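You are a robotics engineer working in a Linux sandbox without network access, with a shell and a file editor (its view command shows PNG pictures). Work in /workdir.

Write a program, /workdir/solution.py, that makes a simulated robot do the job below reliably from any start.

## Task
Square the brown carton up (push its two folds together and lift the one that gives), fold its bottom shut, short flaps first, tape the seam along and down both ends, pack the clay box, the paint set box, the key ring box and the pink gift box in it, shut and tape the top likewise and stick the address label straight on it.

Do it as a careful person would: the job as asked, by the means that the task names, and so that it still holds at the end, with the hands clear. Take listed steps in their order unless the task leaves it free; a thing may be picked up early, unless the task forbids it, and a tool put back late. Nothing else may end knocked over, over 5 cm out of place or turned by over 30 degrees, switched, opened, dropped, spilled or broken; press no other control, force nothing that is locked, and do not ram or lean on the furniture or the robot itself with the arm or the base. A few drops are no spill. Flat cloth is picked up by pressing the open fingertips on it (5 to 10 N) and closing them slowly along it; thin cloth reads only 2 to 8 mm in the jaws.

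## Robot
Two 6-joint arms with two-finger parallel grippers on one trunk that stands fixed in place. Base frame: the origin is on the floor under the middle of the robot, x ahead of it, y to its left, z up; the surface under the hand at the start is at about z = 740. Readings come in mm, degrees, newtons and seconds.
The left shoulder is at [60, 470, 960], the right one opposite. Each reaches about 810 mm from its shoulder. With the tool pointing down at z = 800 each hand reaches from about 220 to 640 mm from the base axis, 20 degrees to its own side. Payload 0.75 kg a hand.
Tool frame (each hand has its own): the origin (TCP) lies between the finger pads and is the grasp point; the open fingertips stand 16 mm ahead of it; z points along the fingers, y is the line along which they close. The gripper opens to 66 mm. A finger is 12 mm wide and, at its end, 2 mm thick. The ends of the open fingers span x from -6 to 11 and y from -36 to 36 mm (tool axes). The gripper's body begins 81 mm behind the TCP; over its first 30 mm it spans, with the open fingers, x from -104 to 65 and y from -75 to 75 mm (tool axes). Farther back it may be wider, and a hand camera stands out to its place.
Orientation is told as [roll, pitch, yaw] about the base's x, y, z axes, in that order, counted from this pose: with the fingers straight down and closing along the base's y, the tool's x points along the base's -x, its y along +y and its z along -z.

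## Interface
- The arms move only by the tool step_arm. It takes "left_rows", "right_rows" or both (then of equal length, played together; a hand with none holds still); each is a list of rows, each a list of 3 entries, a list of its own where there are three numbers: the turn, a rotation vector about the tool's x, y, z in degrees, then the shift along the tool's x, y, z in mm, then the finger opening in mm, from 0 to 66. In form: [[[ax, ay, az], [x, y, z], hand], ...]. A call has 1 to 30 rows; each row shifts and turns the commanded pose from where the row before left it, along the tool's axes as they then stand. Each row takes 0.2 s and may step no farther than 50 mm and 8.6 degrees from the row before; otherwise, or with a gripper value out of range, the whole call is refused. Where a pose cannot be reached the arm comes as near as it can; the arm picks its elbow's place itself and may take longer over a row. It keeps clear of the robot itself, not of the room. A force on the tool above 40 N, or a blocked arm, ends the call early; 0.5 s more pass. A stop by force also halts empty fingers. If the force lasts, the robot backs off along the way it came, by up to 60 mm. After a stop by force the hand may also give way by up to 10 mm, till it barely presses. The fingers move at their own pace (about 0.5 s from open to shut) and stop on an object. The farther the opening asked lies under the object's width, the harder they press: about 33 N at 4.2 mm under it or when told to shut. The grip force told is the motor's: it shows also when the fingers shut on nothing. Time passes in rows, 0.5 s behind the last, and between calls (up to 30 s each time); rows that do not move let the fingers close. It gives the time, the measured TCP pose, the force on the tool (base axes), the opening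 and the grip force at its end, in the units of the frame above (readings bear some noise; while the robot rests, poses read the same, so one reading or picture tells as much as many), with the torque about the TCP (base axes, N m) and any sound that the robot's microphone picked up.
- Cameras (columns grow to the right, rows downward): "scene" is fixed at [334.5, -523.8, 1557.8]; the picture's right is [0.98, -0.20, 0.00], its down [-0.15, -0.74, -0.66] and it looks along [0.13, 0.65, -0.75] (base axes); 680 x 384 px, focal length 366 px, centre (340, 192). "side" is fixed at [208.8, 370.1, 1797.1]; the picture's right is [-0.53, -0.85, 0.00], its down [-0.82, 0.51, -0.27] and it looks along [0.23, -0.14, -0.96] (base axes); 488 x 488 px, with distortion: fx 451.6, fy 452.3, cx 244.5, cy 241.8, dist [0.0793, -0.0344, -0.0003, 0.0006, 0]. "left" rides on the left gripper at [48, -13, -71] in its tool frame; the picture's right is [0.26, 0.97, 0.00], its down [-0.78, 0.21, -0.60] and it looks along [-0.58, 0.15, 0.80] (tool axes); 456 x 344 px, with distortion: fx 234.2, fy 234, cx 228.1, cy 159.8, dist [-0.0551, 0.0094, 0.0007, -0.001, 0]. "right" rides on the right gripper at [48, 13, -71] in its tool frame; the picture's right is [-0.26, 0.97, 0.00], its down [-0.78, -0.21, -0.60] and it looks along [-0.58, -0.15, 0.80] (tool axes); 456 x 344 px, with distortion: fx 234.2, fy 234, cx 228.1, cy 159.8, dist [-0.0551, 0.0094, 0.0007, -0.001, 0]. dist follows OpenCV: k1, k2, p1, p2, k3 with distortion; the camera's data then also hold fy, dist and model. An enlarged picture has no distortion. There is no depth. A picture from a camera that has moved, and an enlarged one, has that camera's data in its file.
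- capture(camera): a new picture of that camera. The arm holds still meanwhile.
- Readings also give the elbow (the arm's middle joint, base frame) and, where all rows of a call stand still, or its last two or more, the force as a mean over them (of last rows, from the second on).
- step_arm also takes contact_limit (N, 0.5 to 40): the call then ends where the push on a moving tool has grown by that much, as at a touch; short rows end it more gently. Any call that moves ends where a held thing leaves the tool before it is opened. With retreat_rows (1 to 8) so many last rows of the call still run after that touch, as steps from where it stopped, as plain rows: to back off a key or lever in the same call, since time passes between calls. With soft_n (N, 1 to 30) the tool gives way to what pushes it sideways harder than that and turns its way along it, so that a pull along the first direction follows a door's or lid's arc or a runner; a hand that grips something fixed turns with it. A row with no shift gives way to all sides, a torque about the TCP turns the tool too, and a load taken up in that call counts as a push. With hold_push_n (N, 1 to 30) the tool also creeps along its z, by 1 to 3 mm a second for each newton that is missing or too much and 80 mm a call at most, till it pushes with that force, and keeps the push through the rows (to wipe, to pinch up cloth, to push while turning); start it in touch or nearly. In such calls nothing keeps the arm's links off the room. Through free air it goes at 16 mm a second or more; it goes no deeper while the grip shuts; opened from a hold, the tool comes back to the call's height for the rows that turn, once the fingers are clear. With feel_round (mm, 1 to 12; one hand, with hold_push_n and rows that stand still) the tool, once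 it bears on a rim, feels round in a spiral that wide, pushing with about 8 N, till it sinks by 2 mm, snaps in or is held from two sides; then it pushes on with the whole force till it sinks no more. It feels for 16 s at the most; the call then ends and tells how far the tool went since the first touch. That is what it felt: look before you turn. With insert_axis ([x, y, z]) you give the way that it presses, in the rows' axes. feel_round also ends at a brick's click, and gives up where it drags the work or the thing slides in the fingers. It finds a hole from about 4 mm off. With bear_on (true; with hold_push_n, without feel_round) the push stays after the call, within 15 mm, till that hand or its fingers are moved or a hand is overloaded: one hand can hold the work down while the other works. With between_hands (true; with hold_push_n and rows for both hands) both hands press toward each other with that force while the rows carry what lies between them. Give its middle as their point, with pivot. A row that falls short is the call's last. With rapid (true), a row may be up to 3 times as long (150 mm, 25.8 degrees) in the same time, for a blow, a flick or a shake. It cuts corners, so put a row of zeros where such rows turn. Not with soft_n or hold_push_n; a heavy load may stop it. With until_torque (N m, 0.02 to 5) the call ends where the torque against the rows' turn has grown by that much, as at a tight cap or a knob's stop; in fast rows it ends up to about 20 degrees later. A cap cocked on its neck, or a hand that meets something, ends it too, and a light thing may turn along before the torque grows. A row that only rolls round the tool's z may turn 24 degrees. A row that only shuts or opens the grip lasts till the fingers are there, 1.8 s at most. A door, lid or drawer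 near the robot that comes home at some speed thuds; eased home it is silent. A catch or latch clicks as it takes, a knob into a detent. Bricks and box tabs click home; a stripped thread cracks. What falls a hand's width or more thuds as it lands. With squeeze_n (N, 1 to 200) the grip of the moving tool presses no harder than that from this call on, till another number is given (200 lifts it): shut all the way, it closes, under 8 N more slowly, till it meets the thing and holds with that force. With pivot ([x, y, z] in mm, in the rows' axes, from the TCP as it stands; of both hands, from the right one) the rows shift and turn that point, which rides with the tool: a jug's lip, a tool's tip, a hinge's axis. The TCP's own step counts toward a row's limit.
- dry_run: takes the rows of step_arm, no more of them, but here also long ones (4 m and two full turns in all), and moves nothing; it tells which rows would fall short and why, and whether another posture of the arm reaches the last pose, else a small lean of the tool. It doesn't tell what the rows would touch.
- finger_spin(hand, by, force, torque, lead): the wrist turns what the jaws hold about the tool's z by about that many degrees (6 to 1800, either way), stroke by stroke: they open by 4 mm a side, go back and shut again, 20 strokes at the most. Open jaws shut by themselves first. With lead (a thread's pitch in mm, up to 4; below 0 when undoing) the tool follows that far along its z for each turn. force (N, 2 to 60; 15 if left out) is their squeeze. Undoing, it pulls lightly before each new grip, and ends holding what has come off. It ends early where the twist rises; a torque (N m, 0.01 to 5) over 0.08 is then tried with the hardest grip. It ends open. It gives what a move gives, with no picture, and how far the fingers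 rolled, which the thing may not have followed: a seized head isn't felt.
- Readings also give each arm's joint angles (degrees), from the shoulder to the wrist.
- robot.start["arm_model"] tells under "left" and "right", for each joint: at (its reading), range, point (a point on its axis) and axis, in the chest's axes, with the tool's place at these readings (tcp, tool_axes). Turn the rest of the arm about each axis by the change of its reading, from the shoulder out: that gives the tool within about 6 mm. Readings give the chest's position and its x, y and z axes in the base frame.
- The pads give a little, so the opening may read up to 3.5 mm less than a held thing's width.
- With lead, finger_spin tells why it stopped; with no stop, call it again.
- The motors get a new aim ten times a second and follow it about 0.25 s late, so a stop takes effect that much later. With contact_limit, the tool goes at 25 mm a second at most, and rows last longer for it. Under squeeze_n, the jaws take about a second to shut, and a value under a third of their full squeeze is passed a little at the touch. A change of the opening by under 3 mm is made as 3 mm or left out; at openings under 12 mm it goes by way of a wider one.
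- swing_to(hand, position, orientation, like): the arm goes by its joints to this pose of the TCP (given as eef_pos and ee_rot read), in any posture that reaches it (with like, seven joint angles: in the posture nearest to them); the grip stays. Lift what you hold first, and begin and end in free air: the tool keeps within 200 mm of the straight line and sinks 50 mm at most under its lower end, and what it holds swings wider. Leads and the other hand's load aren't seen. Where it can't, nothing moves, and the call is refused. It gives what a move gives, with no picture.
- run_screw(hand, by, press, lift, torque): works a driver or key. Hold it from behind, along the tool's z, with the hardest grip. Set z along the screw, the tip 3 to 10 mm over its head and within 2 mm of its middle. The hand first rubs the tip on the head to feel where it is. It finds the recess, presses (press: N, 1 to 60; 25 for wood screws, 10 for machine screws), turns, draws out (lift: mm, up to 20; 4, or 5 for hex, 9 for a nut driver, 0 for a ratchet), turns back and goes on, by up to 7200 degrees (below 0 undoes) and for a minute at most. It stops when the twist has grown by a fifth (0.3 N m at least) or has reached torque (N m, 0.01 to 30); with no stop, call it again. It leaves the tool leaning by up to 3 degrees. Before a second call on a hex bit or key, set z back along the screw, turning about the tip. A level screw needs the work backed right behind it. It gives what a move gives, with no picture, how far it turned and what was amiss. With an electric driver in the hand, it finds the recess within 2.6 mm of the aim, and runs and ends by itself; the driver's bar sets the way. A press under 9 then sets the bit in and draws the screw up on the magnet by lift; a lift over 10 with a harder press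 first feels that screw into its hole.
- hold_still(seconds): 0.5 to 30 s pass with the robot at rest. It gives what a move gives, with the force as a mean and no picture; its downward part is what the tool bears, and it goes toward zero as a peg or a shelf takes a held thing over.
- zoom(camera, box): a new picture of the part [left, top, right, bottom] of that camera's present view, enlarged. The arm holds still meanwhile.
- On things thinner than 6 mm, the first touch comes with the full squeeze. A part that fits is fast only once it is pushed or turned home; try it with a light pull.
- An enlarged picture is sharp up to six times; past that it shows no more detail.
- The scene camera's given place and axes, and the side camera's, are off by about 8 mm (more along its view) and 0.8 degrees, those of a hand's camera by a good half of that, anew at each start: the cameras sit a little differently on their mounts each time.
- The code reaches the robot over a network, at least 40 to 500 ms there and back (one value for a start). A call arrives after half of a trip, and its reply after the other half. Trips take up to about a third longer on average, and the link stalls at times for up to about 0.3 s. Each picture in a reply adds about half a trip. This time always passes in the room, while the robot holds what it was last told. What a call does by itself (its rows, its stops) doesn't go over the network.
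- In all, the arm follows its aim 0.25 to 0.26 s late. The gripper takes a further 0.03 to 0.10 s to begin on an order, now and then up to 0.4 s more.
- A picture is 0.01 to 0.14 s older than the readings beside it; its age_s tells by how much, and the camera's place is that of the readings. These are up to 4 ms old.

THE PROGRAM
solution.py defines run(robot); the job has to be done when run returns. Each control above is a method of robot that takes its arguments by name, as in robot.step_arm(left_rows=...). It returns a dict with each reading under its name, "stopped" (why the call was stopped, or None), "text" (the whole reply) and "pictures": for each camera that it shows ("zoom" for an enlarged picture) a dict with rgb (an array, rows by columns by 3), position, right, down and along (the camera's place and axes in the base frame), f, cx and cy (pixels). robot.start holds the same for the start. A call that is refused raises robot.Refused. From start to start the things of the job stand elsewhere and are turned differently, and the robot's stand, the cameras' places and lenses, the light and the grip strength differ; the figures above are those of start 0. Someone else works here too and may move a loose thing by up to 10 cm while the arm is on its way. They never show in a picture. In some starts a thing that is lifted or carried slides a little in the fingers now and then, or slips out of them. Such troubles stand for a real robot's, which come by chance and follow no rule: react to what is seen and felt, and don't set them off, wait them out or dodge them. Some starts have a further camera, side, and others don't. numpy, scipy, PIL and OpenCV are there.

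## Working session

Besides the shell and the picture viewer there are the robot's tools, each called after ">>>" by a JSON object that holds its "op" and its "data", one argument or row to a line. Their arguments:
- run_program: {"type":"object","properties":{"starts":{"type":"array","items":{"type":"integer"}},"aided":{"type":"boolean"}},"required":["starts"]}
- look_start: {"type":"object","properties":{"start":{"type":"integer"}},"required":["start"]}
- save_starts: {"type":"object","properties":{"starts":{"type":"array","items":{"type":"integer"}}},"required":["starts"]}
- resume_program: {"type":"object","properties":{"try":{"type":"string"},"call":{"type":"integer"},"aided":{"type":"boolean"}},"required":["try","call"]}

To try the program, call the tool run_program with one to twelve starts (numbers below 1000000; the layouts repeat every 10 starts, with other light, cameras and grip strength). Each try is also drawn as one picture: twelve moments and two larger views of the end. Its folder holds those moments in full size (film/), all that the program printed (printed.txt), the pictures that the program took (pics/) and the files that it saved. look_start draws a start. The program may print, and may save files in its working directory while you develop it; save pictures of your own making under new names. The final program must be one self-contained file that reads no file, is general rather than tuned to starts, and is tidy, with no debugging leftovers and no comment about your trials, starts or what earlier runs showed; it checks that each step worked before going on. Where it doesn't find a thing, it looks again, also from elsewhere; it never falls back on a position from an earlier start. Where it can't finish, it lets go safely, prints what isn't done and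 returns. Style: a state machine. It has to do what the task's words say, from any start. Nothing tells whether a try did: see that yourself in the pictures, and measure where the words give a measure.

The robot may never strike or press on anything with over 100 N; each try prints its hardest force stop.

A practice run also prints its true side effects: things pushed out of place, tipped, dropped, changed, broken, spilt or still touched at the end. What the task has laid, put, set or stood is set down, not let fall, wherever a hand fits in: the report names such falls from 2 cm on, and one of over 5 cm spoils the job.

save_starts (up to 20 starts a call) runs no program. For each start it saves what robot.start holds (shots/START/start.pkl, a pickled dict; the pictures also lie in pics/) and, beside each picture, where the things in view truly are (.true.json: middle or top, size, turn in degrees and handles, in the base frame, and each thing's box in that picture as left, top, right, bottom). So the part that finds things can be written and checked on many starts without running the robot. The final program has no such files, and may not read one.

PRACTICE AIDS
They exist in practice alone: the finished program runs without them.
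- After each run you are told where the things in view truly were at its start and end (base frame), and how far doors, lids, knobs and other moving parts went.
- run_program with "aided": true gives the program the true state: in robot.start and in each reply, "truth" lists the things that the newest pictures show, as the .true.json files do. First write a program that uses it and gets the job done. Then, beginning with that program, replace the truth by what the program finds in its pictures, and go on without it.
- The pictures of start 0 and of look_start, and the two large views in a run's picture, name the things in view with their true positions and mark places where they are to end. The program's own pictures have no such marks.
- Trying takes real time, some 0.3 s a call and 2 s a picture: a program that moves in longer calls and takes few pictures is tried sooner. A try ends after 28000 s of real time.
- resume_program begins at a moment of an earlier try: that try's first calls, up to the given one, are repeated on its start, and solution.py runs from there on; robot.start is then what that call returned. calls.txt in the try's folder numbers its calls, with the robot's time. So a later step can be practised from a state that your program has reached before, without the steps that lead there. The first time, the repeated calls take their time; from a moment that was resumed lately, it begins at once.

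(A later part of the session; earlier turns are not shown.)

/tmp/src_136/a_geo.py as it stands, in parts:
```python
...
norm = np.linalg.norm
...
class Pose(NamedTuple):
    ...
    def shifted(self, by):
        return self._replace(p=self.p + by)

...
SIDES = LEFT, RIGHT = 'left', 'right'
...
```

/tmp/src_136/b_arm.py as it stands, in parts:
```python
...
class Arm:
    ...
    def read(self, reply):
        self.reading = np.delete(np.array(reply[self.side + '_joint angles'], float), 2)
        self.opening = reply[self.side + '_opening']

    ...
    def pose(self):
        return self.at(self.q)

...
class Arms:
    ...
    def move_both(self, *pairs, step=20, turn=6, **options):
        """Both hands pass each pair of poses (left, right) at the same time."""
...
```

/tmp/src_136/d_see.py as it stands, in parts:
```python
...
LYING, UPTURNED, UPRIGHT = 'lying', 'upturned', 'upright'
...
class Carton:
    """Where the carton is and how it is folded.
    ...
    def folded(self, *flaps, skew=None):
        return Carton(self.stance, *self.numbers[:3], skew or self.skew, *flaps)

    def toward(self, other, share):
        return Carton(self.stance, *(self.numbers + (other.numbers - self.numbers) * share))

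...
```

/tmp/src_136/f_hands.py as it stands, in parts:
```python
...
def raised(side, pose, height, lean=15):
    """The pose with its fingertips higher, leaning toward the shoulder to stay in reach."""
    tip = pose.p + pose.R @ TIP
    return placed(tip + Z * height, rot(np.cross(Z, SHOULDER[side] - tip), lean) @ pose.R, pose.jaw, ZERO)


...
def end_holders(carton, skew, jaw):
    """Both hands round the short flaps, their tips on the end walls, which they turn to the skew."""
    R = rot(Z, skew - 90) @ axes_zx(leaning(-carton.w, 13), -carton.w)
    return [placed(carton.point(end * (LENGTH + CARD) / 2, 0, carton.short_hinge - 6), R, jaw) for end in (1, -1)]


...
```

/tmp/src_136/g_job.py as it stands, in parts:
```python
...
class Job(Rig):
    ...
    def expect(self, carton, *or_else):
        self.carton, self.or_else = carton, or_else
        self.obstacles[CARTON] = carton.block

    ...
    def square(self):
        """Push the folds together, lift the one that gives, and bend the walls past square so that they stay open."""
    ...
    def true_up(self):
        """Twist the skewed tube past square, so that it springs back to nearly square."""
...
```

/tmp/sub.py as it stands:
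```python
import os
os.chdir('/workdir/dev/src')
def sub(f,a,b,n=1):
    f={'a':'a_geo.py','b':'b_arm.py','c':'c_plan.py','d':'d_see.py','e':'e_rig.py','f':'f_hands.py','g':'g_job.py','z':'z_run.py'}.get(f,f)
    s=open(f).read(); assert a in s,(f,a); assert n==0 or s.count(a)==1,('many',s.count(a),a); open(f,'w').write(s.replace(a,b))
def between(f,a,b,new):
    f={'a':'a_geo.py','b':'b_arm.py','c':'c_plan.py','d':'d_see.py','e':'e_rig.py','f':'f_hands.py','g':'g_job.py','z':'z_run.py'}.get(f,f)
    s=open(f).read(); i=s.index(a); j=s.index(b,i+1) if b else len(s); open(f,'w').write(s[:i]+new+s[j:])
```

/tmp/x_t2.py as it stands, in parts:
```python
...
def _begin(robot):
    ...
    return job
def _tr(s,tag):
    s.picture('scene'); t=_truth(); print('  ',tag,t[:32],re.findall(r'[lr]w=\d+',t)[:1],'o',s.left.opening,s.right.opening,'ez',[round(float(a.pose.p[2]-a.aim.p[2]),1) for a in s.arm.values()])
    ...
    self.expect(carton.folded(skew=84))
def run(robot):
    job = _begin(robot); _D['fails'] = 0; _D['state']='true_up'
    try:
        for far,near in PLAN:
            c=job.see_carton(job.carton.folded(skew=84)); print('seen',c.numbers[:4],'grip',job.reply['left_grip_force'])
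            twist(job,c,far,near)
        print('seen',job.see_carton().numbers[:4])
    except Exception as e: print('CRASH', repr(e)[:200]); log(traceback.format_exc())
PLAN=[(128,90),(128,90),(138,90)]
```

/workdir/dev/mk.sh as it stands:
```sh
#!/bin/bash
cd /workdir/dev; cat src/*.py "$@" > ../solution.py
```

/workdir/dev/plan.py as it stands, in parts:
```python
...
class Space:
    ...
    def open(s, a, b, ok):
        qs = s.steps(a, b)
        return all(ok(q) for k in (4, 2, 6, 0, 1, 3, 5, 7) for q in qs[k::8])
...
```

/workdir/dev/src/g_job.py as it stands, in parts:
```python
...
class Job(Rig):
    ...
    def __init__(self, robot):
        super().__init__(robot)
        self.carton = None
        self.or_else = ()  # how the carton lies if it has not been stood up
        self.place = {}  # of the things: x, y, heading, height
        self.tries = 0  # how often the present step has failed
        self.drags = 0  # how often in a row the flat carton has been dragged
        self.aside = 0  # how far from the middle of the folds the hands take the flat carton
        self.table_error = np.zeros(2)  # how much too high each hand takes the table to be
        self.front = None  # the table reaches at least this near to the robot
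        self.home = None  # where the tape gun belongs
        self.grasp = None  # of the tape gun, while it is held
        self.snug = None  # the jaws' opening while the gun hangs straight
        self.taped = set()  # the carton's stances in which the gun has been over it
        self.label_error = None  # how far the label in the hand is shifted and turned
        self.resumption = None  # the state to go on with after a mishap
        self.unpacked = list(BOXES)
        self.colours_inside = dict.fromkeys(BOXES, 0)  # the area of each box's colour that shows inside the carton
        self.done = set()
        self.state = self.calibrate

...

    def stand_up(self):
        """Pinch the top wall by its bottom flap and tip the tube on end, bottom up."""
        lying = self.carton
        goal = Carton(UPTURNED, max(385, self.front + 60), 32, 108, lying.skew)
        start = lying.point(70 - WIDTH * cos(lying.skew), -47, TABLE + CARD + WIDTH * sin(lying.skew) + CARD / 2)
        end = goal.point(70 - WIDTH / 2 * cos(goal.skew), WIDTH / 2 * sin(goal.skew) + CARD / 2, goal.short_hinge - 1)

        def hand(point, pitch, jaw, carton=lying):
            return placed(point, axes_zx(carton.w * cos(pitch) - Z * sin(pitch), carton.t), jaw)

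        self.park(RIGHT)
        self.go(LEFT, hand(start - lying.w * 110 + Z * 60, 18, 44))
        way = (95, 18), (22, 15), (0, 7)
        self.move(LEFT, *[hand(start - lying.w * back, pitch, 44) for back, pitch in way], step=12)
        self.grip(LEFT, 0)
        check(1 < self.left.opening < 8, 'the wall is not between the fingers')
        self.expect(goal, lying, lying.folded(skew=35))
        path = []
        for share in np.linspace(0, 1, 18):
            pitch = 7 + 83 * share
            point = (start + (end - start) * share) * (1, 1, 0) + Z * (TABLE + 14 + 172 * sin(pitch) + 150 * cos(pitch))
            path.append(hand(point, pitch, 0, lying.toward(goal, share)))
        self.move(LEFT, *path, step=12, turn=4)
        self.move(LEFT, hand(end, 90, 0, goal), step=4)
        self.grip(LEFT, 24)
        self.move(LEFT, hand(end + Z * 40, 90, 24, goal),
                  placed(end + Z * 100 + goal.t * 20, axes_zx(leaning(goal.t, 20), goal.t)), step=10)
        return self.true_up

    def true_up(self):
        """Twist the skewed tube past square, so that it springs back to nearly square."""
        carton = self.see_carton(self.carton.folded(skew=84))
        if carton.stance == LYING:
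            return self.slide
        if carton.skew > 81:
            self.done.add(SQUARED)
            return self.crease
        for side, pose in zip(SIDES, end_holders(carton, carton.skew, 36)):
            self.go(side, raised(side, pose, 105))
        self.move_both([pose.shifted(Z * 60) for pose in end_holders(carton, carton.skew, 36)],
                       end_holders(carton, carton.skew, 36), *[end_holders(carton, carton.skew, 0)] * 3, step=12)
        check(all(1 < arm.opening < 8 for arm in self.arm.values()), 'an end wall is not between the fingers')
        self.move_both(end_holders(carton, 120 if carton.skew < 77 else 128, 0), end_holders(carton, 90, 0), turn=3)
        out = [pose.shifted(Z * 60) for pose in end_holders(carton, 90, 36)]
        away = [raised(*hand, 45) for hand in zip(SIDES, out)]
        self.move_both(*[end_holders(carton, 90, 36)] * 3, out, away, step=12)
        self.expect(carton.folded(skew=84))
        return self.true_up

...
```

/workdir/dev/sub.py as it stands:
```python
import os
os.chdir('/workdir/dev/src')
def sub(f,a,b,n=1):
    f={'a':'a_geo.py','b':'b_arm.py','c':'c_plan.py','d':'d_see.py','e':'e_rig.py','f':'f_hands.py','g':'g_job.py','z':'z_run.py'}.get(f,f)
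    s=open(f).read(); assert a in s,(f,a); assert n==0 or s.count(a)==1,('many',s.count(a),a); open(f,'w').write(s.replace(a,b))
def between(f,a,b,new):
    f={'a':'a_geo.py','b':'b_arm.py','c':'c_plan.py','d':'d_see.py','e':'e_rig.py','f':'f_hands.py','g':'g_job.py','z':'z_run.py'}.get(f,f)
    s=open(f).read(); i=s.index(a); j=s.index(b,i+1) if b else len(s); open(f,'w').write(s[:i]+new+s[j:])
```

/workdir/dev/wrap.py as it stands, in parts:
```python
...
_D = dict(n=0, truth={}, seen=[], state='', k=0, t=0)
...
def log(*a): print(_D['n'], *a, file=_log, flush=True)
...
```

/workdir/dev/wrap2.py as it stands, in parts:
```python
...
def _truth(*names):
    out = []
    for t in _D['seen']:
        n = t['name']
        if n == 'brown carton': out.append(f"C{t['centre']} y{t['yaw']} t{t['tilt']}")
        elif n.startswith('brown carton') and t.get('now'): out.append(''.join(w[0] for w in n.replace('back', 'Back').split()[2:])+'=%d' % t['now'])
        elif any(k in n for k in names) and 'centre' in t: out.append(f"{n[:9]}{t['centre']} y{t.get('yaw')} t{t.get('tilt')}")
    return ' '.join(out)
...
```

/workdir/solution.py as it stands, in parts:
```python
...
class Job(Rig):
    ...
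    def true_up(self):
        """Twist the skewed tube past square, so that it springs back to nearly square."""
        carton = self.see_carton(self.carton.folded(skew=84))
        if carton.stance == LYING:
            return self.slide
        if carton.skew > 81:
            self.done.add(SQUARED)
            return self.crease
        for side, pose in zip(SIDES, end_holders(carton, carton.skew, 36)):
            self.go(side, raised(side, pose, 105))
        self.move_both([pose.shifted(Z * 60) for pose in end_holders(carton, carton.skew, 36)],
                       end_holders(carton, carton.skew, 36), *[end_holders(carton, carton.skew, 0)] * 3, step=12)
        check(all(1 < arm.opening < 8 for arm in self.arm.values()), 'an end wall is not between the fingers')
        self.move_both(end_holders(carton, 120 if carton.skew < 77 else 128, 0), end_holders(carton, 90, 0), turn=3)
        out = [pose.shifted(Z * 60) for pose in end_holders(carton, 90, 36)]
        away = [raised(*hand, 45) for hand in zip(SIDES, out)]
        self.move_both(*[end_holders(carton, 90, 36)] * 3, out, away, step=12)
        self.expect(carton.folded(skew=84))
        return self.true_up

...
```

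```bash
cd /workdir/dev; sed -n '/def taping_place/,/def hold_gun/p' src/g_job.py; grep -n "def toward" -A8 src/*.py
```

```text
    def taping_place(self):
        """Where the right arm stretches alike to both ends, and the gun's roll clears the label feeder."""
        for shift in range(0, 40, 3):
            along = vec(-.8, .6) * (5 + shift / 2) * (self.carton.stance == UPRIGHT)
            x, y = vec(max(420, self.front + 68), self.place[LABEL][1] + 218 + shift) + along
            place = Carton(self.carton.stance, x, y, 141 + shift / 16, *self.carton.numbers[3:])
            way_of_roll = place.point(np.arange(-260, -110, 5)[:, None], 0, place.top - 60)
            if self.obstacles[LABEL].distance(way_of_roll).min() > 36:
                break
        return place

    def crease(self):
        """Fold both short flaps right against their walls, so that they stay flat, and carry the carton to the tape."""
        carton, goal = self.carton, self.taping_place()
        for side, pose in zip(SIDES, straddlers(carton, -52, -55)):
            self.go(side, raised(side, pose, 50))
        way = ((-48, -55), (-38, -55), (-10, -48), (6, -30), (9, 0), (9, 32))
        self.move_both(*[straddlers(carton, inside, depth) for inside, depth in way], step=9)
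        self.move_both(*[straddlers(carton, 4, 32, 0)] * 4)
        thinner, thicker = sorted(arm.opening for arm in self.arm.values())
        boxed_in = carton.stance == UPRIGHT and self.tries and 14 <= thicker < 33
        check(thinner > 4.5 and (thicker < 14 or boxed_in), 'a short flap is not folded against its wall')
        if boxed_in:  # a flap that a box keeps off its wall stays flat too, once it has been held for a while
            self.call('hold_still', seconds=15)
        self.move_both(*[straddlers(carton.toward(goal, k), 4, 32 - 4 * (k < 1), 0) for k in np.linspace(0, 1, 9)],
                       step=9, turn=3)
        out = straddlers(goal, 9, -10)
        away = [raised(*hand, 80, 20) for hand in zip(SIDES, out)]
        self.move_both(*[straddlers(goal, 9, 32)] * 3, out, away, step=12)
        self.expect(goal.folded(100, carton.flaps[1], 100, carton.flaps[3]))
        return self.shut

    def take_between_hands(self, z, turn):
        carton = self.carton
        for side, pose, bent in zip(SIDES, flippers(carton, z + 28, turn, 25, 45, 0), (1, -1)):
            self.go(side, pose, bent)
        self.move_both(flippers(carton, z + 4, turn, 28, 25, 0), flippers(carton, z, turn, 28, 3, 0), step=6)
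        self.move_both(flippers(carton, z, turn, 28, 0, 4), flippers(carton, z, turn, 28), step=2)

    def release_between_hands(self, z):
        carton = self.carton
        self.move_both(flippers(carton, z, 180, 27, 2, 0), flippers(carton, z + 13, 180, 27, 30, 0), step=5)
        self.move_both(flippers(carton, z + 80, 180, 20, 60, 0))

    def realign(self):
        """Slide a half-shut carton that has been pushed away back to the tape."""
        goal, z = self.taping_place(), max(TABLE + 79, WAIST[self.carton.stance] - 20)
        self.take_between_hands(z, 180)
        self.move_both(flippers(goal, z + 3, 180, 28), flippers(goal, z, 180, 28), step=5, turn=1.5)
        self.expect(goal)
        self.release_between_hands(z)
        return self.shut

    def fold_long_flaps(self):
        """Both flaps go down at once, so that the pushes cancel; if one is far ahead, it goes first and is leant on."""
        carton, firsts = self.carton, dict(zip(SIDES, self.carton.flaps[1::2]))

        def hand(side, share, off=-2):
            turned = (92 - firsts[side]) * share
            angle = firsts[side] + turned
            if carton.stance == UPTURNED and abs(firsts[side]) < 15:
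                radius, push = np.interp(angle, (55, 90), (59, 50)), min(FIRST_FOLD_PUSH, 2 + .6 * turned)
            else:
                radius = np.interp(angle, (-55, -24, 90), (65, 54, 50))
                push = min(FOLD_PUSH, 1 + turned / 10) + 5 * ramp(angle, 84, 92)
            return folder(carton, side, angle, radius, off, push * (off < 0))

        ready = [folder(carton, side, first - 17, 88) if first < -25 else folder(carton, side, first, 66, 24)
                 for side, first in firsts.items()]
        for side, pose in zip(SIDES, ready):
            self.go(side, raised(side, pose, 50, 12))
        self.move_both(ready, step=12)
        self.move_both([hand(side, 0, 4) for side in SIDES], step=6)
        behind, ahead = sorted(SIDES, key=firsts.get)
        shares = np.linspace(0, 1, 4 + max(0, int(92 - firsts[behind]) // 4))[1:]
        if firsts[ahead] - firsts[behind] < 25:
            self.move_both(*[[hand(side, share) for side in SIDES] for share in shares])
        else:
            self.move(ahead, *[hand(ahead, share) for share in shares], folder(carton, ahead, 92, 50, -2, 24))
            self.move(behind, *[hand(behind, share) for share in shares])
            self.move_both([hand(side, 1) for side in SIDES])
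        for side, arm in self.arm.items():
            lag = (arm.pose.p - arm.aim.p) @ carton.w * -MIRROR[side]
            check(arm.point(TIP)[2] < carton.top + 9 and -22 < lag < 14, 'the long flaps do not go down')

    def shut(self):
        """Fold both long flaps down, and hand them over to the left hand alone."""
        angles, ends = (-58, -22, 14, 48), vec((250,), (-150,))
        carton = self.see_carton(*[self.carton.folded(100, back, 100, front) for back in angles for front in angles])
        if norm(carton.point(ends, 0, 0) - self.taping_place().point(ends, 0, 0), axis=1).max() > 24:
            return self.realign if min(carton.flaps) > -25 else self.crease
        self.fold_long_flaps()
        self.move(LEFT, *[folder(carton, LEFT, angle) for angle in range(85, 10, -10)])
        self.shift(LEFT, carton.w * 20 + Z * 35)
        self.expect(carton.folded(100, max(42, carton.flaps[1]), 100, 90))
        carton = self.see_carton(carton.folded(100, 0, 100, 90), carton.folded(100, -50, 100, 90), sides=(LEFT,))
        check(carton.flaps[1] > 20 and carton.flaps[3] > 70, 'a long flap has not folded')
        self.go(LEFT, seam_holder(carton, 32, 88))
        self.move(LEFT, seam_holder(carton, 32, 43), seam_holder(carton, 10, 24, 5), seam_holder(carton, 0, 6, 9),
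                  seam_holder(carton, 0, 2, 24), step=6)
        self.shift(RIGHT, ZERO, Z * 40 - carton.w * 60)
        self.expect(carton.folded(100, 90, 100, 90))
        check(self.left.point(TIP)[2] < carton.top + 8, 'the long flaps are not held shut')
        return self.fetch_gun

    # ---- taping

    def hold_gun(self, grasp):
src/d_see.py:249:    def toward(self, other, share):
src/d_see.py-250-        return Carton(self.stance, *(self.numbers + (other.numbers - self.numbers) * share))
src/d_see.py-251-
src/d_see.py-252-    @property
src/d_see.py-253-    def shape(self):
src/d_see.py-254-        if self.stance == LYING:
src/d_see.py-255-            return posed(tube(self.skew), self.point(0, 0, TABLE + CARD), np.column_stack([self.t, -Z, -self.w]))
src/d_see.py-256-        origin = self.point(WIDTH / 2 * cos(self.skew), -WIDTH / 2 * sin(self.skew), WAIST[self.stance])
src/d_see.py-257-        return posed(tube(self.skew, self.flaps, [90 * (self.stance == UPRIGHT)] * 4), origin, rot(Z, self.heading))
```

```bash
cd /workdir/dev; python3 - <<'E'
exec(open('/workdir/dev/sub.py').read())
sub('g','''        self.aside = 0  #''','''        self.twists = 0  # how often the standing tube has been twisted
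        self.aside = 0  #''')
sub('g','''    def stand_up(self):
''','''    def standing_place(self, skew):
        return Carton(UPTURNED, max(385, self.front + 60), 32, 108, skew)

    def stand_up(self):
''')
sub('g','''        goal = Carton(UPTURNED, max(385, self.front + 60), 32, 108, lying.skew)
''','''        goal = self.standing_place(lying.skew)
''')
sub('g','''        """Twist the skewed tube past square, so that it springs back to nearly square."""''',
'''        """Twist the skewed tube past square, so that it springs back to nearly square. Its flaps do the rest."""''')
sub('g','''        if carton.skew > 81:
''','''        if carton.skew > np.interp(self.twists, (1, 4), (81, 78)):
''')
sub('g','''        self.move_both(end_holders(carton, 120 if carton.skew < 77 else 128, 0), end_holders(carton, 90, 0), turn=3)
        out = [pose.shifted(Z * 60) for pose in end_holders(carton, 90, 36)]
        away = [raised(*hand, 45) for hand in zip(SIDES, out)]
        self.move_both(*[end_holders(carton, 90, 36)] * 3, out, away, step=12)
        self.expect(carton.folded(skew=84))
''','''        self.twists += 1
        place = self.standing_place(84)  # each twist makes the tube wander, so it is carried back toward its place
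        goal = carton.toward(place, 25 / max(25, norm(place.centre - carton.centre))).folded(*carton.flaps, skew=84)
        self.move_both(end_holders(carton, 120 if carton.skew < 77 else 128, 0), end_holders(goal, 90, 0), turn=3)
        out = [pose.shifted(Z * 60) for pose in end_holders(goal, 90, 36)]
        away = [raised(*hand, 45) for hand in zip(SIDES, out)]
        self.move_both(*[end_holders(goal, 90, 36)] * 3, out, away, step=12)
        self.expect(goal)
''')
E
sed -n '/^class Carton/,/def toward/p' src/d_see.py
python3 - <<'E'
s=open('/tmp/x_t2.py').read()
head=s[:s.index('def _tr(')]
open('/tmp/x_t3.py','w').write(head+'''
STOP='flip'
def run(robot):
    job = _begin(robot); _D['fails'] = 0; job.twists=9; job.state=job.true_up
    try: job.run()
    except _Halt: pass
    except Exception as e: print('CRASH', repr(e)[:200]); log(traceback.format_exc())
    print('ended in', _D['state'])
''')
open('/tmp/x_t4.py','w').write(head+'''
def run(robot):
    job = _begin(robot); _D['fails'] = 0; job.twists=0
    class _np:
        def __getattr__(s,k): return getattr(_NP,k)
        def interp(s,x,a,b): return 99 if tuple(b)==(81,78) else _NP.interp(x,a,b)
    globals()['_NP']=np; globals()['np']=_np()
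    try:
        for k in range(7):
            job.true_up(); t=_truth(); print(t[:32],re.findall(r'[lr]w=\\\\d+',t)[:1],job.carton.numbers[:4])
    except Exception as e: print('CRASH', repr(e)[:200]); log(traceback.format_exc())
''')
E
./mk.sh wrap.py wrap2.py /tmp/x_t3.py
```

```text
class Carton:
    """Where the carton is and how it is folded.

    x, y: the middle of its plan or, while it lies, of the wall that it lies on. t points along its length to the left
    end, w across it to the back. The flaps are the upper ones (left, back, right, front), folded inward."""

    def __init__(self, stance, x, y, heading, skew=90., *flaps):
        self.stance, self.heading, self.skew, self.flaps = stance, heading, skew, flaps or (0, 0, 0, 0)
        self.numbers = vec(x, y, heading, skew, *self.flaps)
        self.centre, self.t, self.w = vec(x, y, 0), rot(Z, heading) @ X, rot(Z, heading) @ -Y
        if stance != LYING:
            self.short_hinge, self.long_hinge = (WAIST[stance] + hinge for hinge in HINGES)
            self.top = self.long_hinge + 2

    def point(self, s, w, z):
        return self.centre + self.t * s + self.w * w + Z * z

    def folded(self, *flaps, skew=None):
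        return Carton(self.stance, *self.numbers[:3], skew or self.skew, *flaps)

    def toward(self, other, share):
```

```bash
cd /workdir/dev; python3 - <<'E'
exec(open('/workdir/dev/sub.py').read())
sub('g','.folded(*carton.flaps, skew=84)','.folded(skew=84)')
E
./mk.sh wrap.py wrap2.py /tmp/x_t3.py
```

```text
(no output)
```

>>> {"op": "resume_program", "data": {
  "try": "136_start533",
  "call": 161,
  "aided": true
}}

```text
start 533: the program ran to its end; ended at 595 s after 149 calls; force stops 0; side effects: none; picture: runs/139_start533/film.png
truly, at the start (base frame, mm): clay box middle [467.0, 301.0, 765.0], turned -167.0 degrees; brown carton inside top [417.0, 117.0, 818.0], turned -106.0 degrees; paint set box middle [453.0, 380.0, 763.0], turned -174.0 degrees; key ring box middle [439.0, 458.0, 761.0], turned -164.0 degrees; pink gift box middle [425.0, 537.0, 767.0], turned -177.0 degrees; address label middle [423.0, -260.0, 815.0], turned -94.0 degrees; brown carton back bottom flap middle [334.0, -15.0, 751.0], turned to 0.0 degrees (shut 90.0, open 0.0); brown carton back wall middle [420.0, -39.0, 751.0], turned to 178.0 degrees (shut 90.0, open 0.0); brown carton right wall middle [410.0, -73.0, 744.0], turned to 2.0 degrees (shut 90.0, open 0.0); brown carton front bottom flap middle [374.0, 129.0, 742.0], turned to 0.0 degrees (shut 90.0, open 0.0); brown carton back top flap middle [505.0, -63.0, 751.0], turned to 0.0 degrees (shut 90.0, open 0.0); brown carton right top flap middle [492.0, -96.0, 744.0], turned to -0.0 degrees (shut 90.0, open 0.0); brown carton left bottom flap middle [387.0, 162.0, 748.0], turned to 0.0 degrees (shut 90.0, open 0.0); brown carton left wall middle [469.0, 139.0, 748.0], turned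 to 2.0 degrees (shut 90.0, open 0.0); brown carton front top flap middle [545.0, 82.0, 742.0], turned to 0.0 degrees (shut 90.0, open 0.0); order ware board middle [451.0, 420.0, 744.0], turned -170.0 degrees
truly, at the end (base frame, mm): brown carton middle [367.0, -101.0, 866.0], turned -41.0 degrees; clay box middle [467.0, 301.0, 765.0], turned -167.0 degrees; brown carton inside top [417.0, -43.0, 911.0], turned -41.0 degrees; paint set box middle [453.0, 380.0, 763.0], turned -174.0 degrees; key ring box middle [439.0, 458.0, 761.0], turned -164.0 degrees; pink gift box middle [425.0, 537.0, 767.0], turned -177.0 degrees; address label middle [423.0, -260.0, 815.0], turned -94.0 degrees; brown carton left bottom flap middle [361.0, 3.0, 900.0], turned to 109.9 degrees (shut 90.0, open 0.0); brown carton right bottom flap middle [478.0, -94.0, 900.0], turned to 110.9 degrees (shut 90.0, open 0.0); brown carton right wall middle [504.0, -118.0, 866.0], turned to 87.2 degrees (shut 90.0, open 0.0); brown carton left wall middle [335.0, 28.0, 866.0], turned to 87.2 degrees (shut 90.0, open 0.0); brown carton front bottom flap middle [392.0, -72.0, 917.0], turned to 90.7 degrees (shut 90.0, open 0.0); brown carton back bottom flap middle [447.0, -18.0, 917.0], turned to 90.9 degrees (shut 90.0, open 0.0); label feeder middle [449.0, -262.0, 777.0], turned -94.0 degrees; brown carton right top flap middle [504.0, -118.0, 782.0], turned to 0.0 degrees (shut 90.0, open 0.0); brown carton left top flap middle [335.0, 28.0, 782.0], turned to 0.0 degrees (shut 90.0, open 0.0)
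truly, parts that move: brown carton back bottom flap turns from 90 (shut) to 0 (open) degrees: 0 at the start, -1.5 to 90.9 on the way, 90.9 at the end; brown carton back wall turns from 90 (shut) to 0 (open) degrees: 178 at the start, 87.9 to 178 on the way, 92.7 at the end; brown carton right wall turns from 90 (shut) to 0 (open) degrees: 2 at the start, 2 to 92.1 on the way, 87.2 at the end; brown carton front bottom flap turns from 90 (shut) to 0 (open) degrees: 0 at the start, -1.5 to 90.9 on the way, 90.7 at the end; brown carton back top flap turns from 90 (shut) to 0 (open) degrees: 0 at the start, -2.9 to 1.6 on the way, -0.6 at the end; brown carton right top flap turns from 90 (shut) to 0 (open) degrees: -0 at the start, -0 to -0 on the way, 0 at the end; brown carton left bottom flap turns from 90 (shut) to 0 (open) degrees: 0 at the start, -1.4 to 172 on the way, 109.9 at the end; brown carton left wall turns from 90 (shut) to 0 (open) degrees: 2 at the start, 2 to 92.1 on the way, 87.2 at the end
ended in flip
```

```bash
cd /workdir/dev; grep -E "STATE|truth C|FAILED|gaps|!!" ../runs/139_start533/log.txt | cut -c1-150; grep -A8 "STATE crease" ../runs/139_start533/log.txt | cut -c1-170; ./mk.sh wrap.py wrap2.py /tmp/x_t4.py
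```

```text
123 STATE true_up t 320.1 tries 0
131    truth C[332.0, -42.0, 866.0] y-66.0 t90 fbf=-1 lbf=-1 rbf=0 Bbf=0 lw=78 rw=78 Bw=101 ftf=1
131 STATE crease t 323.5 tries 0
137 STATE shut t 343.7 tries 0
143    truth C[367.0, -98.0, 866.0] y-42.0 t90 fbf=-1 Bbf=-1 lbf=112 rbf=112 lw=87 Bw=92 rw=87 ftf=0
154    truth C[369.0, -98.0, 866.0] y-41.0 t90 fbf=90 rbf=111 Bbf=46 lbf=111 rw=87 Bw=92 lw=87 ftf=0
157 STATE fetch_gun t 385.3 tries 0
168 STATE tape_first_end t 415.4 tries 0
204 STATE tape_seam t 469.2 tries 0
219 STATE tape_last_end t 508.3 tries 0
249 STATE return_gun t 553.4 tries 0
257 STATE inspect_tape t 577.4 tries 0
265    truth C[367.0, -101.0, 866.0] y-41.0 t90 fbf=90 lbf=109 Bbf=90 lw=87 rbf=110 Bw=92 rw=87 ftf=1
271    gaps 0
271 STATE flip t 595.3 tries 0
131 STATE crease t 323.5 tries 0
134   L1516 l e[ 1.5 -1.4  6.2] o65.5 F[ 1 -3  7] q[74 71] r e[ 3.2 -0.4  5.5] o66.1 F[2 1 6] q[75 60]
135   L1517 l e[-0.1 -0.5  4.2] o6.3 F[  6 -11   2] q[77 70] r e[ 7.1 -6.2  2.6] o7.0 F[10  6 -1] q[76 60]
136   L1523 l e[0.4 0.8 3.8] o6.3 F[-9 14  2] q[60 85] r e[ 5.6 -5.3  2.5] o6.6 F[-12 -12   0] q[58 68]
137   L1527 l e[ 0.6 -0.8 -0.7] o66.1 F[  7 -14   2] q[69 75] r e[-0.5  1.3 -1.2] o65.8 F[13 10  1] q[72 52]
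137 STATE shut t 343.7 tries 0
143    fit 4 [420.9 -42.1 138.   87.5  99.9  -0.2 111.1  -0.6] doubt [0.2 0.2 0.1 0.2] share 0.71 492
143    fit 4 [420.9 -42.1 138.   87.5  98.4  -0.2 111.1  -0.6] doubt [0.2 0.2 0.1 0.2] share 0.72 498
143    truth C[367.0, -98.0, 866.0] y-42.0 t90 fbf=-1 Bbf=-1 lbf=112 rbf=112 lw=87 Bw=92 rw=87 ftf=0
```

>>> {"op": "resume_program", "data": {
  "try": "136_start533",
  "call": 161,
  "aided": true
}}

```text
start 533: the program ran to its end; ended at 490 s after 82 calls; force stops 0; side effects: none; picture: runs/140_start533/film.png
truly, at the start (base frame, mm): clay box middle [467.0, 301.0, 765.0], turned -167.0 degrees; brown carton inside top [417.0, 117.0, 818.0], turned -106.0 degrees; paint set box middle [453.0, 380.0, 763.0], turned -174.0 degrees; key ring box middle [439.0, 458.0, 761.0], turned -164.0 degrees; pink gift box middle [425.0, 537.0, 767.0], turned -177.0 degrees; address label middle [423.0, -260.0, 815.0], turned -94.0 degrees; brown carton back bottom flap middle [334.0, -15.0, 751.0], turned to 0.0 degrees (shut 90.0, open 0.0); brown carton back wall middle [420.0, -39.0, 751.0], turned to 178.0 degrees (shut 90.0, open 0.0); brown carton right wall middle [410.0, -73.0, 744.0], turned to 2.0 degrees (shut 90.0, open 0.0); brown carton front bottom flap middle [374.0, 129.0, 742.0], turned to 0.0 degrees (shut 90.0, open 0.0); brown carton back top flap middle [505.0, -63.0, 751.0], turned to 0.0 degrees (shut 90.0, open 0.0); brown carton right top flap middle [492.0, -96.0, 744.0], turned to -0.0 degrees (shut 90.0, open 0.0); brown carton left bottom flap middle [387.0, 162.0, 748.0], turned to 0.0 degrees (shut 90.0, open 0.0); brown carton left wall middle [469.0, 139.0, 748.0], turned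 to 2.0 degrees (shut 90.0, open 0.0); brown carton front top flap middle [545.0, 82.0, 742.0], turned to 0.0 degrees (shut 90.0, open 0.0); order ware board middle [451.0, 420.0, 744.0], turned -170.0 degrees
truly, at the end (base frame, mm): brown carton middle [308.0, 4.0, 866.0], turned -71.0 degrees; clay box middle [467.0, 301.0, 765.0], turned -167.0 degrees; brown carton inside top [380.0, 29.0, 911.0], turned -71.0 degrees; paint set box middle [453.0, 380.0, 763.0], turned -174.0 degrees; key ring box middle [439.0, 458.0, 761.0], turned -164.0 degrees; pink gift box middle [425.0, 537.0, 767.0], turned -177.0 degrees; address label middle [423.0, -260.0, 815.0], turned -94.0 degrees; brown carton right bottom flap middle [419.0, -87.0, 951.0], turned to -0.3 degrees (shut 90.0, open 0.0); brown carton left bottom flap middle [347.0, 125.0, 951.0], turned to 0.2 degrees (shut 90.0, open 0.0); brown carton back bottom flap middle [459.0, 34.0, 955.0], turned to 0.1 degrees (shut 90.0, open 0.0); brown carton front bottom flap middle [307.0, 4.0, 955.0], turned to -1.5 degrees (shut 90.0, open 0.0); brown carton right wall middle [419.0, -87.0, 866.0], turned to 81.8 degrees (shut 90.0, open 0.0); brown carton left wall middle [347.0, 125.0, 866.0], turned to 81.8 degrees (shut 90.0, open 0.0); brown carton back wall middle [459.0, 34.0, 866.0], turned to 98.2 degrees (shut 90.0, open 0.0); brown carton right top flap middle [419.0, -87.0, 782.0], turned to 0.0 degrees (shut 90.0, open 0.0); brown carton left top flap middle [347.0, 125.0, 782.0], turned to 0.0 degrees (shut 90.0, open 0.0)
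truly, parts that move: brown carton back bottom flap turns from 90 (shut) to 0 (open) degrees: 0 at the start, 0 to 0.1 on the way, 0.1 at the end; brown carton back wall turns from 90 (shut) to 0 (open) degrees: 178 at the start, 88.7 to 178 on the way, 98.2 at the end; brown carton right wall turns from 90 (shut) to 0 (open) degrees: 2 at the start, 2 to 91.3 on the way, 81.8 at the end; brown carton front bottom flap turns from 90 (shut) to 0 (open) degrees: 0 at the start, -4.2 to 0 on the way, -1.5 at the end; brown carton back top flap turns from 90 (shut) to 0 (open) degrees: 0 at the start, 0 to 1.4 on the way, 1.3 at the end; brown carton right top flap turns from 90 (shut) to 0 (open) degrees: -0 at the start, -0 to -0 on the way, 0 at the end; brown carton left bottom flap turns from 90 (shut) to 0 (open) degrees: 0 at the start, -1.4 to 0.2 on the way, 0.2 at the end; brown carton left wall turns from 90 (shut) to 0 (open) degrees: 2 at the start, 2 to 91.3 on the way, 81.8 at the end
C[332.0, -42.0, 866.0] y-66.0 t9 [] [398.8   0.2 111.3  84. ]
C[320.0, -33.0, 866.0] y-68.0 t9 [] [390.2  14.1 110.   84. ]
C[306.0, -17.0, 866.0] y-66.0 t9 [] [387.2  28.4 108.9  84. ]
C[308.0, 0.0, 866.0] y-70.0 t90  [] [388.4  32.  108.   84. ]
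C[308.0, 5.0, 866.0] y-71.0 t90  [] [388.4  32.  108.   84. ]
C[309.0, 6.0, 866.0] y-72.0 t90  [] [388.4  32.  108.   84. ]
C[308.0, 5.0, 866.0] y-71.0 t90  [] [388.4  32.  108.   84. ]
```

```bash
cd /workdir/dev; python3 - <<'E'
exec(open('/workdir/dev/sub.py').read())
sub('g','''            self.done.add(SQUARED)
''','''            self.done.add(SQUARED)
            self.twists = 0
''')
sub('g','how often the standing tube has been twisted','how often in a row the standing tube has been twisted')
E
./mk.sh; cp ../solution.py clean_141.py; rm -rf /tmp/src_141; cp -r src /tmp/src_141; awk 'length>120' ../solution.py | wc -l; python3 -m py_compile ../solution.py && echo ok; diff clean_136.py clean_141.py
```

```text
0
ok
1239a1240
>         self.twists = 0  # how often in a row the standing tube has been twisted
1440a1442,1444
>     def standing_place(self, skew):
>         return Carton(UPTURNED, max(385, self.front + 60), 32, 108, skew)
> 
1444c1448
<         goal = Carton(UPTURNED, max(385, self.front + 60), 32, 108, lying.skew)
---
>         goal = self.standing_place(lying.skew)
1471c1475
<         """Twist the skewed tube past square, so that it springs back to nearly square."""
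---
>         """Twist the skewed tube past square, so that it springs back to nearly square. Its flaps do the rest."""
1475c1479
<         if carton.skew > 81:
---
>         if carton.skew > np.interp(self.twists, (1, 4), (81, 78)):
1476a1481
>             self.twists = 0
1483,1484c1488,1492
<         self.move_both(end_holders(carton, 120 if carton.skew < 77 else 128, 0), end_holders(carton, 90, 0), turn=3)
<         out = [pose.shifted(Z * 60) for pose in end_holders(carton, 90, 36)]
---
>         self.twists += 1
>         place = self.standing_place(84)  # each twist makes the tube wander, so it is carried back toward its place
>         goal = carton.toward(place, 25 / max(25, norm(place.centre - carton.centre))).folded(skew=84)
>         self.move_both(end_holders(carton, 120 if carton.skew < 77 else 128, 0), end_holders(goal, 90, 0), turn=3)
>         out = [pose.shifted(Z * 60) for pose in end_holders(goal, 90, 36)]
1486,1487c1494,1495
<         self.move_both(*[end_holders(carton, 90, 36)] * 3, out, away, step=12)
<         self.expect(carton.folded(skew=84))
---
>         self.move_both(*[end_holders(goal, 90, 36)] * 3, out, away, step=12)
>         self.expect(goal)
```

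>>> {"op": "run_program", "data": {
  "starts": [7420,8531,9642,10753,11864,12975,13086,14197,15208,16319,17423,18536]
}}

```text
start 7420: the program ran to its end; ended at 1273 s after 556 calls; force stops 0; side effects: none; picture: runs/141_start7420/film.png
truly, at the start (base frame, mm): brown carton middle [430.0, 100.0, 742.0], turned -90.0 degrees; clay box middle [522.0, 544.0, 765.0], turned 9.0 degrees; brown carton inside top [385.0, 100.0, 818.0], turned -90.0 degrees; paint set box middle [530.0, 464.0, 763.0], turned 2.0 degrees; key ring box middle [538.0, 385.0, 761.0], turned 12.0 degrees; pink gift box middle [545.0, 305.0, 767.0], turned -1.0 degrees; address label middle [469.0, -250.0, 815.0], turned -90.0 degrees; brown carton back bottom flap middle [341.0, -50.0, 751.0], turned to 0.0 degrees (shut 90.0, open 0.0); brown carton front bottom flap middle [341.0, 100.0, 742.0], turned to 0.0 degrees (shut 90.0, open 0.0); brown carton right bottom flap middle [345.0, -85.0, 744.0], turned to -0.0 degrees (shut 90.0, open 0.0); brown carton left bottom flap middle [345.0, 135.0, 748.0], turned to 0.0 degrees (shut 90.0, open 0.0); brown carton back wall middle [430.0, -50.0, 751.0], turned to 178.0 degrees (shut 90.0, open 0.0); brown carton left wall middle [430.0, 135.0, 748.0], turned to 2.0 degrees (shut 90.0, open 0.0); order ware board middle [529.0, 424.0, 744.0], turned 6.0 degrees; brown carton back top flap middle [519.0, -50.0, 751.0], turned to 0.0 degrees (shut 90.0, open 0.0); brown carton front top flap middle [519.0, 100.0, 742.0], turned to 0.0 degrees (shut 90.0, open 0.0)
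truly, at the end (base frame, mm): brown carton middle [366.0, -90.0, 792.0], turned 140.0 degrees; clay box middle [440.0, -1.0, 763.0], turned -42.0 degrees; brown carton inside top [416.0, -31.0, 748.0], turned 140.0 degrees; paint set box middle [397.0, -56.0, 761.0], turned -41.0 degrees; key ring box middle [399.0, -48.0, 787.0], turned -41.0 degrees; pink gift box middle [433.0, -8.0, 797.0], turned -38.0 degrees; address label middle [406.0, -44.0, 845.0], turned -130.0 degrees; brown carton front top flap middle [391.0, -61.0, 843.0], turned to 90.5 degrees (shut 90.0, open 0.0); brown carton back top flap middle [436.0, 3.0, 843.0], turned to 90.6 degrees (shut 90.0, open 0.0); brown carton left top flap middle [469.0, -78.0, 832.0], turned to 100.7 degrees (shut 90.0, open 0.0); brown carton right top flap middle [358.0, 20.0, 832.0], turned to 101.4 degrees (shut 90.0, open 0.0); brown carton left wall middle [499.0, -101.0, 792.0], turned to 87.5 degrees (shut 90.0, open 0.0); brown carton back wall middle [461.0, 32.0, 792.0], turned to 92.5 degrees (shut 90.0, open 0.0); brown carton right wall middle [328.0, 43.0, 792.0], turned to 87.5 degrees (shut 90.0, open 0.0); brown carton front bottom flap middle [391.0, -61.0, 742.0], turned to 90.0 degrees (shut 90.0, open 0.0); brown carton left bottom flap middle [469.0, -78.0, 745.0], turned to 89.7 degrees (shut 90.0, open 0.0)
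truly, parts that move: brown carton back bottom flap turns from 90 (shut) to 0 (open) degrees: 0 at the start, -2.7 to 90.8 on the way, 90 at the end; brown carton front bottom flap turns from 90 (shut) to 0 (open) degrees: 0 at the start, 0 to 90.9 on the way, 90 at the end; brown carton right bottom flap turns from 90 (shut) to 0 (open) degrees: -0 at the start, -0.7 to 172 on the way, 89.7 at the end; brown carton left bottom flap turns from 90 (shut) to 0 (open) degrees: 0 at the start, -0.4 to 172 on the way, 89.7 at the end; brown carton back wall turns from 90 (shut) to 0 (open) degrees: 178 at the start, 72.1 to 178 on the way, 92.5 at the end; brown carton left wall turns from 90 (shut) to 0 (open) degrees: 2 at the start, 2 to 107.9 on the way, 87.5 at the end; brown carton back top flap turns from 90 (shut) to 0 (open) degrees: 0 at the start, -111.7 to 90.7 on the way, 90.6 at the end; brown carton front top flap turns from 90 (shut) to 0 (open) degrees: 0 at the start, -120.6 to 90.8 on the way, 90.5 at the end
All done.

start 8531: the program ran to its end; ended at 955 s after 542 calls; force stops 0; side effects: ca paints was dropped, not set down; paint set box was let fall 7 cm into its place; picture: runs/141_start8531/film.png
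truly, at the start (base frame, mm): brown carton middle [430.0, 100.0, 742.0], turned -90.0 degrees; clay box middle [464.0, 557.0, 765.0], turned -4.0 degrees; brown carton inside top [385.0, 100.0, 818.0], turned -90.0 degrees; paint set box middle [453.0, 478.0, 763.0], turned -11.0 degrees; key ring box middle [443.0, 399.0, 761.0], turned -1.0 degrees; pink gift box middle [433.0, 319.0, 767.0], turned -14.0 degrees; address label middle [469.0, -250.0, 815.0], turned -90.0 degrees; red tape gun middle [454.0, -405.0, 769.0], turned 0.0 degrees; order ware board middle [443.0, 439.0, 744.0], turned -7.0 degrees; door lever middle [89.0, 671.0, 1021.0], turned to -0.0 degrees (shut 0.0, open 40.0); orange t-shirt middle [694.0, -658.0, 772.0], its own corners (two of the hem, then the upper outer ends) [[689.0, -579.0, 741.0], [698.0, -651.0, 741.0], [596.0, -708.0, 741.0], [771.0, -604.0, 741.0]], the middle of its top edge [672.0, -742.0, 745.0], 21% lying open; label feeder middle [495.0, -250.0, 777.0], turned -90.0 degrees; brown carton left bottom flap middle [345.0, 135.0, 748.0], turned to 0.0 degrees (shut 90.0, open 0.0); brown carton left wall middle [430.0, 135.0, 748.0], turned to 2.0 degrees (shut 90.0, open 0.0); brown carton front bottom flap middle [341.0, 100.0, 742.0], turned to 0.0 degrees (shut 90.0, open 0.0)
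truly, at the end (base frame, mm): brown carton middle [338.0, -33.0, 792.0], turned 139.0 degrees; clay box middle [404.0, 51.0, 783.0], turned -40.0 degrees; brown carton inside top [388.0, 25.0, 748.0], turned 139.0 degrees; paint set box middle [513.0, 337.0, 769.0], turned -36.0 degrees; key ring box middle [445.0, 399.0, 761.0], turned -1.0 degrees; pink gift box middle [432.0, 317.0, 767.0], turned -17.0 degrees; address label middle [469.0, -250.0, 815.0], turned -90.0 degrees; brown carton right top flap middle [301.0, 101.0, 877.0], turned to -0.0 degrees (shut 90.0, open 0.0); brown carton back top flap middle [454.0, 112.0, 863.0], turned to -58.0 degrees (shut 90.0, open 0.0); red tape gun middle [450.0, -409.0, 769.0], turned -1.0 degrees; brown carton front top flap middle [316.0, -58.0, 862.0], turned to -60.9 degrees (shut 90.0, open 0.0); brown carton left top flap middle [470.0, -46.0, 877.0], turned to 0.0 degrees (shut 90.0, open 0.0); label feeder middle [495.0, -250.0, 777.0], turned -90.0 degrees; brown carton right wall middle [301.0, 101.0, 792.0], turned to 87.3 degrees (shut 90.0, open 0.0); brown carton back wall middle [433.0, 88.0, 792.0], turned to 92.7 degrees (shut 90.0, open 0.0); brown carton left wall middle [470.0, -46.0, 792.0], turned to 87.3 degrees (shut 90.0, open 0.0)
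truly, parts that move: door lever turns from 0 (shut) to 40 (open) degrees: -0 at the start, -0 to -0 on the way, -0 at the end; brown carton left bottom flap turns from 90 (shut) to 0 (open) degrees: 0 at the start, -0.5 to 172 on the way, 104.4 at the end; brown carton left wall turns from 90 (shut) to 0 (open) degrees: 2 at the start, 2 to 109.5 on the way, 87.3 at the end; brown carton front bottom flap turns from 90 (shut) to 0 (open) degrees: 0 at the start, -0.6 to 91 on the way, 90.7 at the end; brown carton left top flap turns from 90 (shut) to 0 (open) degrees: 0 at the start, 0 to 0 on the way, 0 at the end; brown carton front top flap turns from 90 (shut) to 0 (open) degrees: 0 at the start, -119.4 to 2.1 on the way, -60.9 at the end; brown carton back bottom flap turns from 90 (shut) to 0 (open) degrees: 0 at the start, -4.4 to 90.9 on the way, 90.7 at the end; brown carton back wall turns from 90 (shut) to 0 (open) degrees: 178 at the start, 70.5 to 178 on the way, 92.7 at the end
put_box: stopped in row 7 (left hand): the held thing left the tool; the commanded pose is now the measured one
take_box: the paint set box is not between the fingers
take_box: the paint set box is not between the fingers
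take_box: the paint set box is not between the fingers
take_box: the paint set box is not between the fingers
take_box: the paint set box is not between the fingers
take_box: the paint set box is not between the fingers
take_box: the paint set box is not between the fingers
Not done: pack the boxes; shut and tape its top; stick the label on

start 9642: the program ran to its end; ended at 1270 s after 573 calls; force stops 0; side effects: none; picture: runs/141_start9642/film.png
truly, at the start (base frame, mm): brown carton middle [448.0, 87.0, 742.0], turned -97.0 degrees; clay box middle [449.0, 291.0, 765.0], turned 175.0 degrees; brown carton inside top [404.0, 92.0, 818.0], turned -97.0 degrees; paint set box middle [460.0, 370.0, 763.0], turned 168.0 degrees; key ring box middle [471.0, 449.0, 761.0], turned 178.0 degrees; pink gift box middle [482.0, 529.0, 767.0], turned 165.0 degrees; address label middle [481.0, -255.0, 815.0], turned -96.0 degrees; order ware board middle [470.0, 409.0, 744.0], turned 172.0 degrees; red tape gun middle [456.0, -429.0, 769.0], turned 2.0 degrees; orange t-shirt middle [694.0, -658.0, 772.0], its own corners (two of the hem, then the upper outer ends) [[690.0, -579.0, 741.0], [698.0, -651.0, 741.0], [596.0, -707.0, 741.0], [771.0, -603.0, 741.0]], the middle of its top edge [672.0, -742.0, 745.0], 21% lying open; door lever middle [89.0, 671.0, 1021.0], turned to -0.0 degrees (shut 0.0, open 40.0); brown carton left bottom flap middle [368.0, 132.0, 748.0], turned to 0.0 degrees (shut 90.0, open 0.0); brown carton left wall middle [452.0, 122.0, 748.0], turned to 2.0 degrees (shut 90.0, open 0.0); label feeder middle [507.0, -258.0, 777.0], turned -96.0 degrees; brown carton front bottom flap middle [360.0, 98.0, 742.0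], turned to 0.0 degrees (shut 90.0, open 0.0); carton leaflet middle [772.0, 353.0, 873.0], turned -97.0 degrees
truly, at the end (base frame, mm): brown carton middle [375.0, -96.0, 792.0], turned 141.0 degrees; clay box middle [444.0, -10.0, 763.0], turned 139.0 degrees; brown carton inside top [424.0, -37.0, 748.0], turned 141.0 degrees; paint set box middle [403.0, -61.0, 761.0], turned 141.0 degrees; key ring box middle [405.0, -53.0, 787.0], turned 140.0 degrees; pink gift box middle [438.0, -12.0, 797.0], turned 141.0 degrees; address label middle [413.0, -55.0, 845.0], turned -130.0 degrees; brown carton front top flap middle [399.0, -67.0, 843.0], turned to 90.4 degrees (shut 90.0, open 0.0); brown carton back top flap middle [443.0, -3.0, 843.0], turned to 90.6 degrees (shut 90.0, open 0.0); brown carton left top flap middle [478.0, -83.0, 831.0], turned to 102.4 degrees (shut 90.0, open 0.0); brown carton right top flap middle [365.0, 14.0, 831.0], turned to 102.4 degrees (shut 90.0, open 0.0); brown carton left wall middle [508.0, -106.0, 792.0], turned to 87.4 degrees (shut 90.0, open 0.0); brown carton back wall middle [468.0, 26.0, 792.0], turned to 92.6 degrees (shut 90.0, open 0.0); brown carton front bottom flap middle [399.0, -67.0, 742.0], turned to 90.0 degrees (shut 90.0, open 0.0); brown carton right wall middle [335.0, 36.0, 792.0], turned to 87.4 degrees (shut 90.0, open 0.0); brown carton left bottom flap middle [477.0, -83.0, 745.0], turned to 89.7 degrees (shut 90.0, open 0.0)
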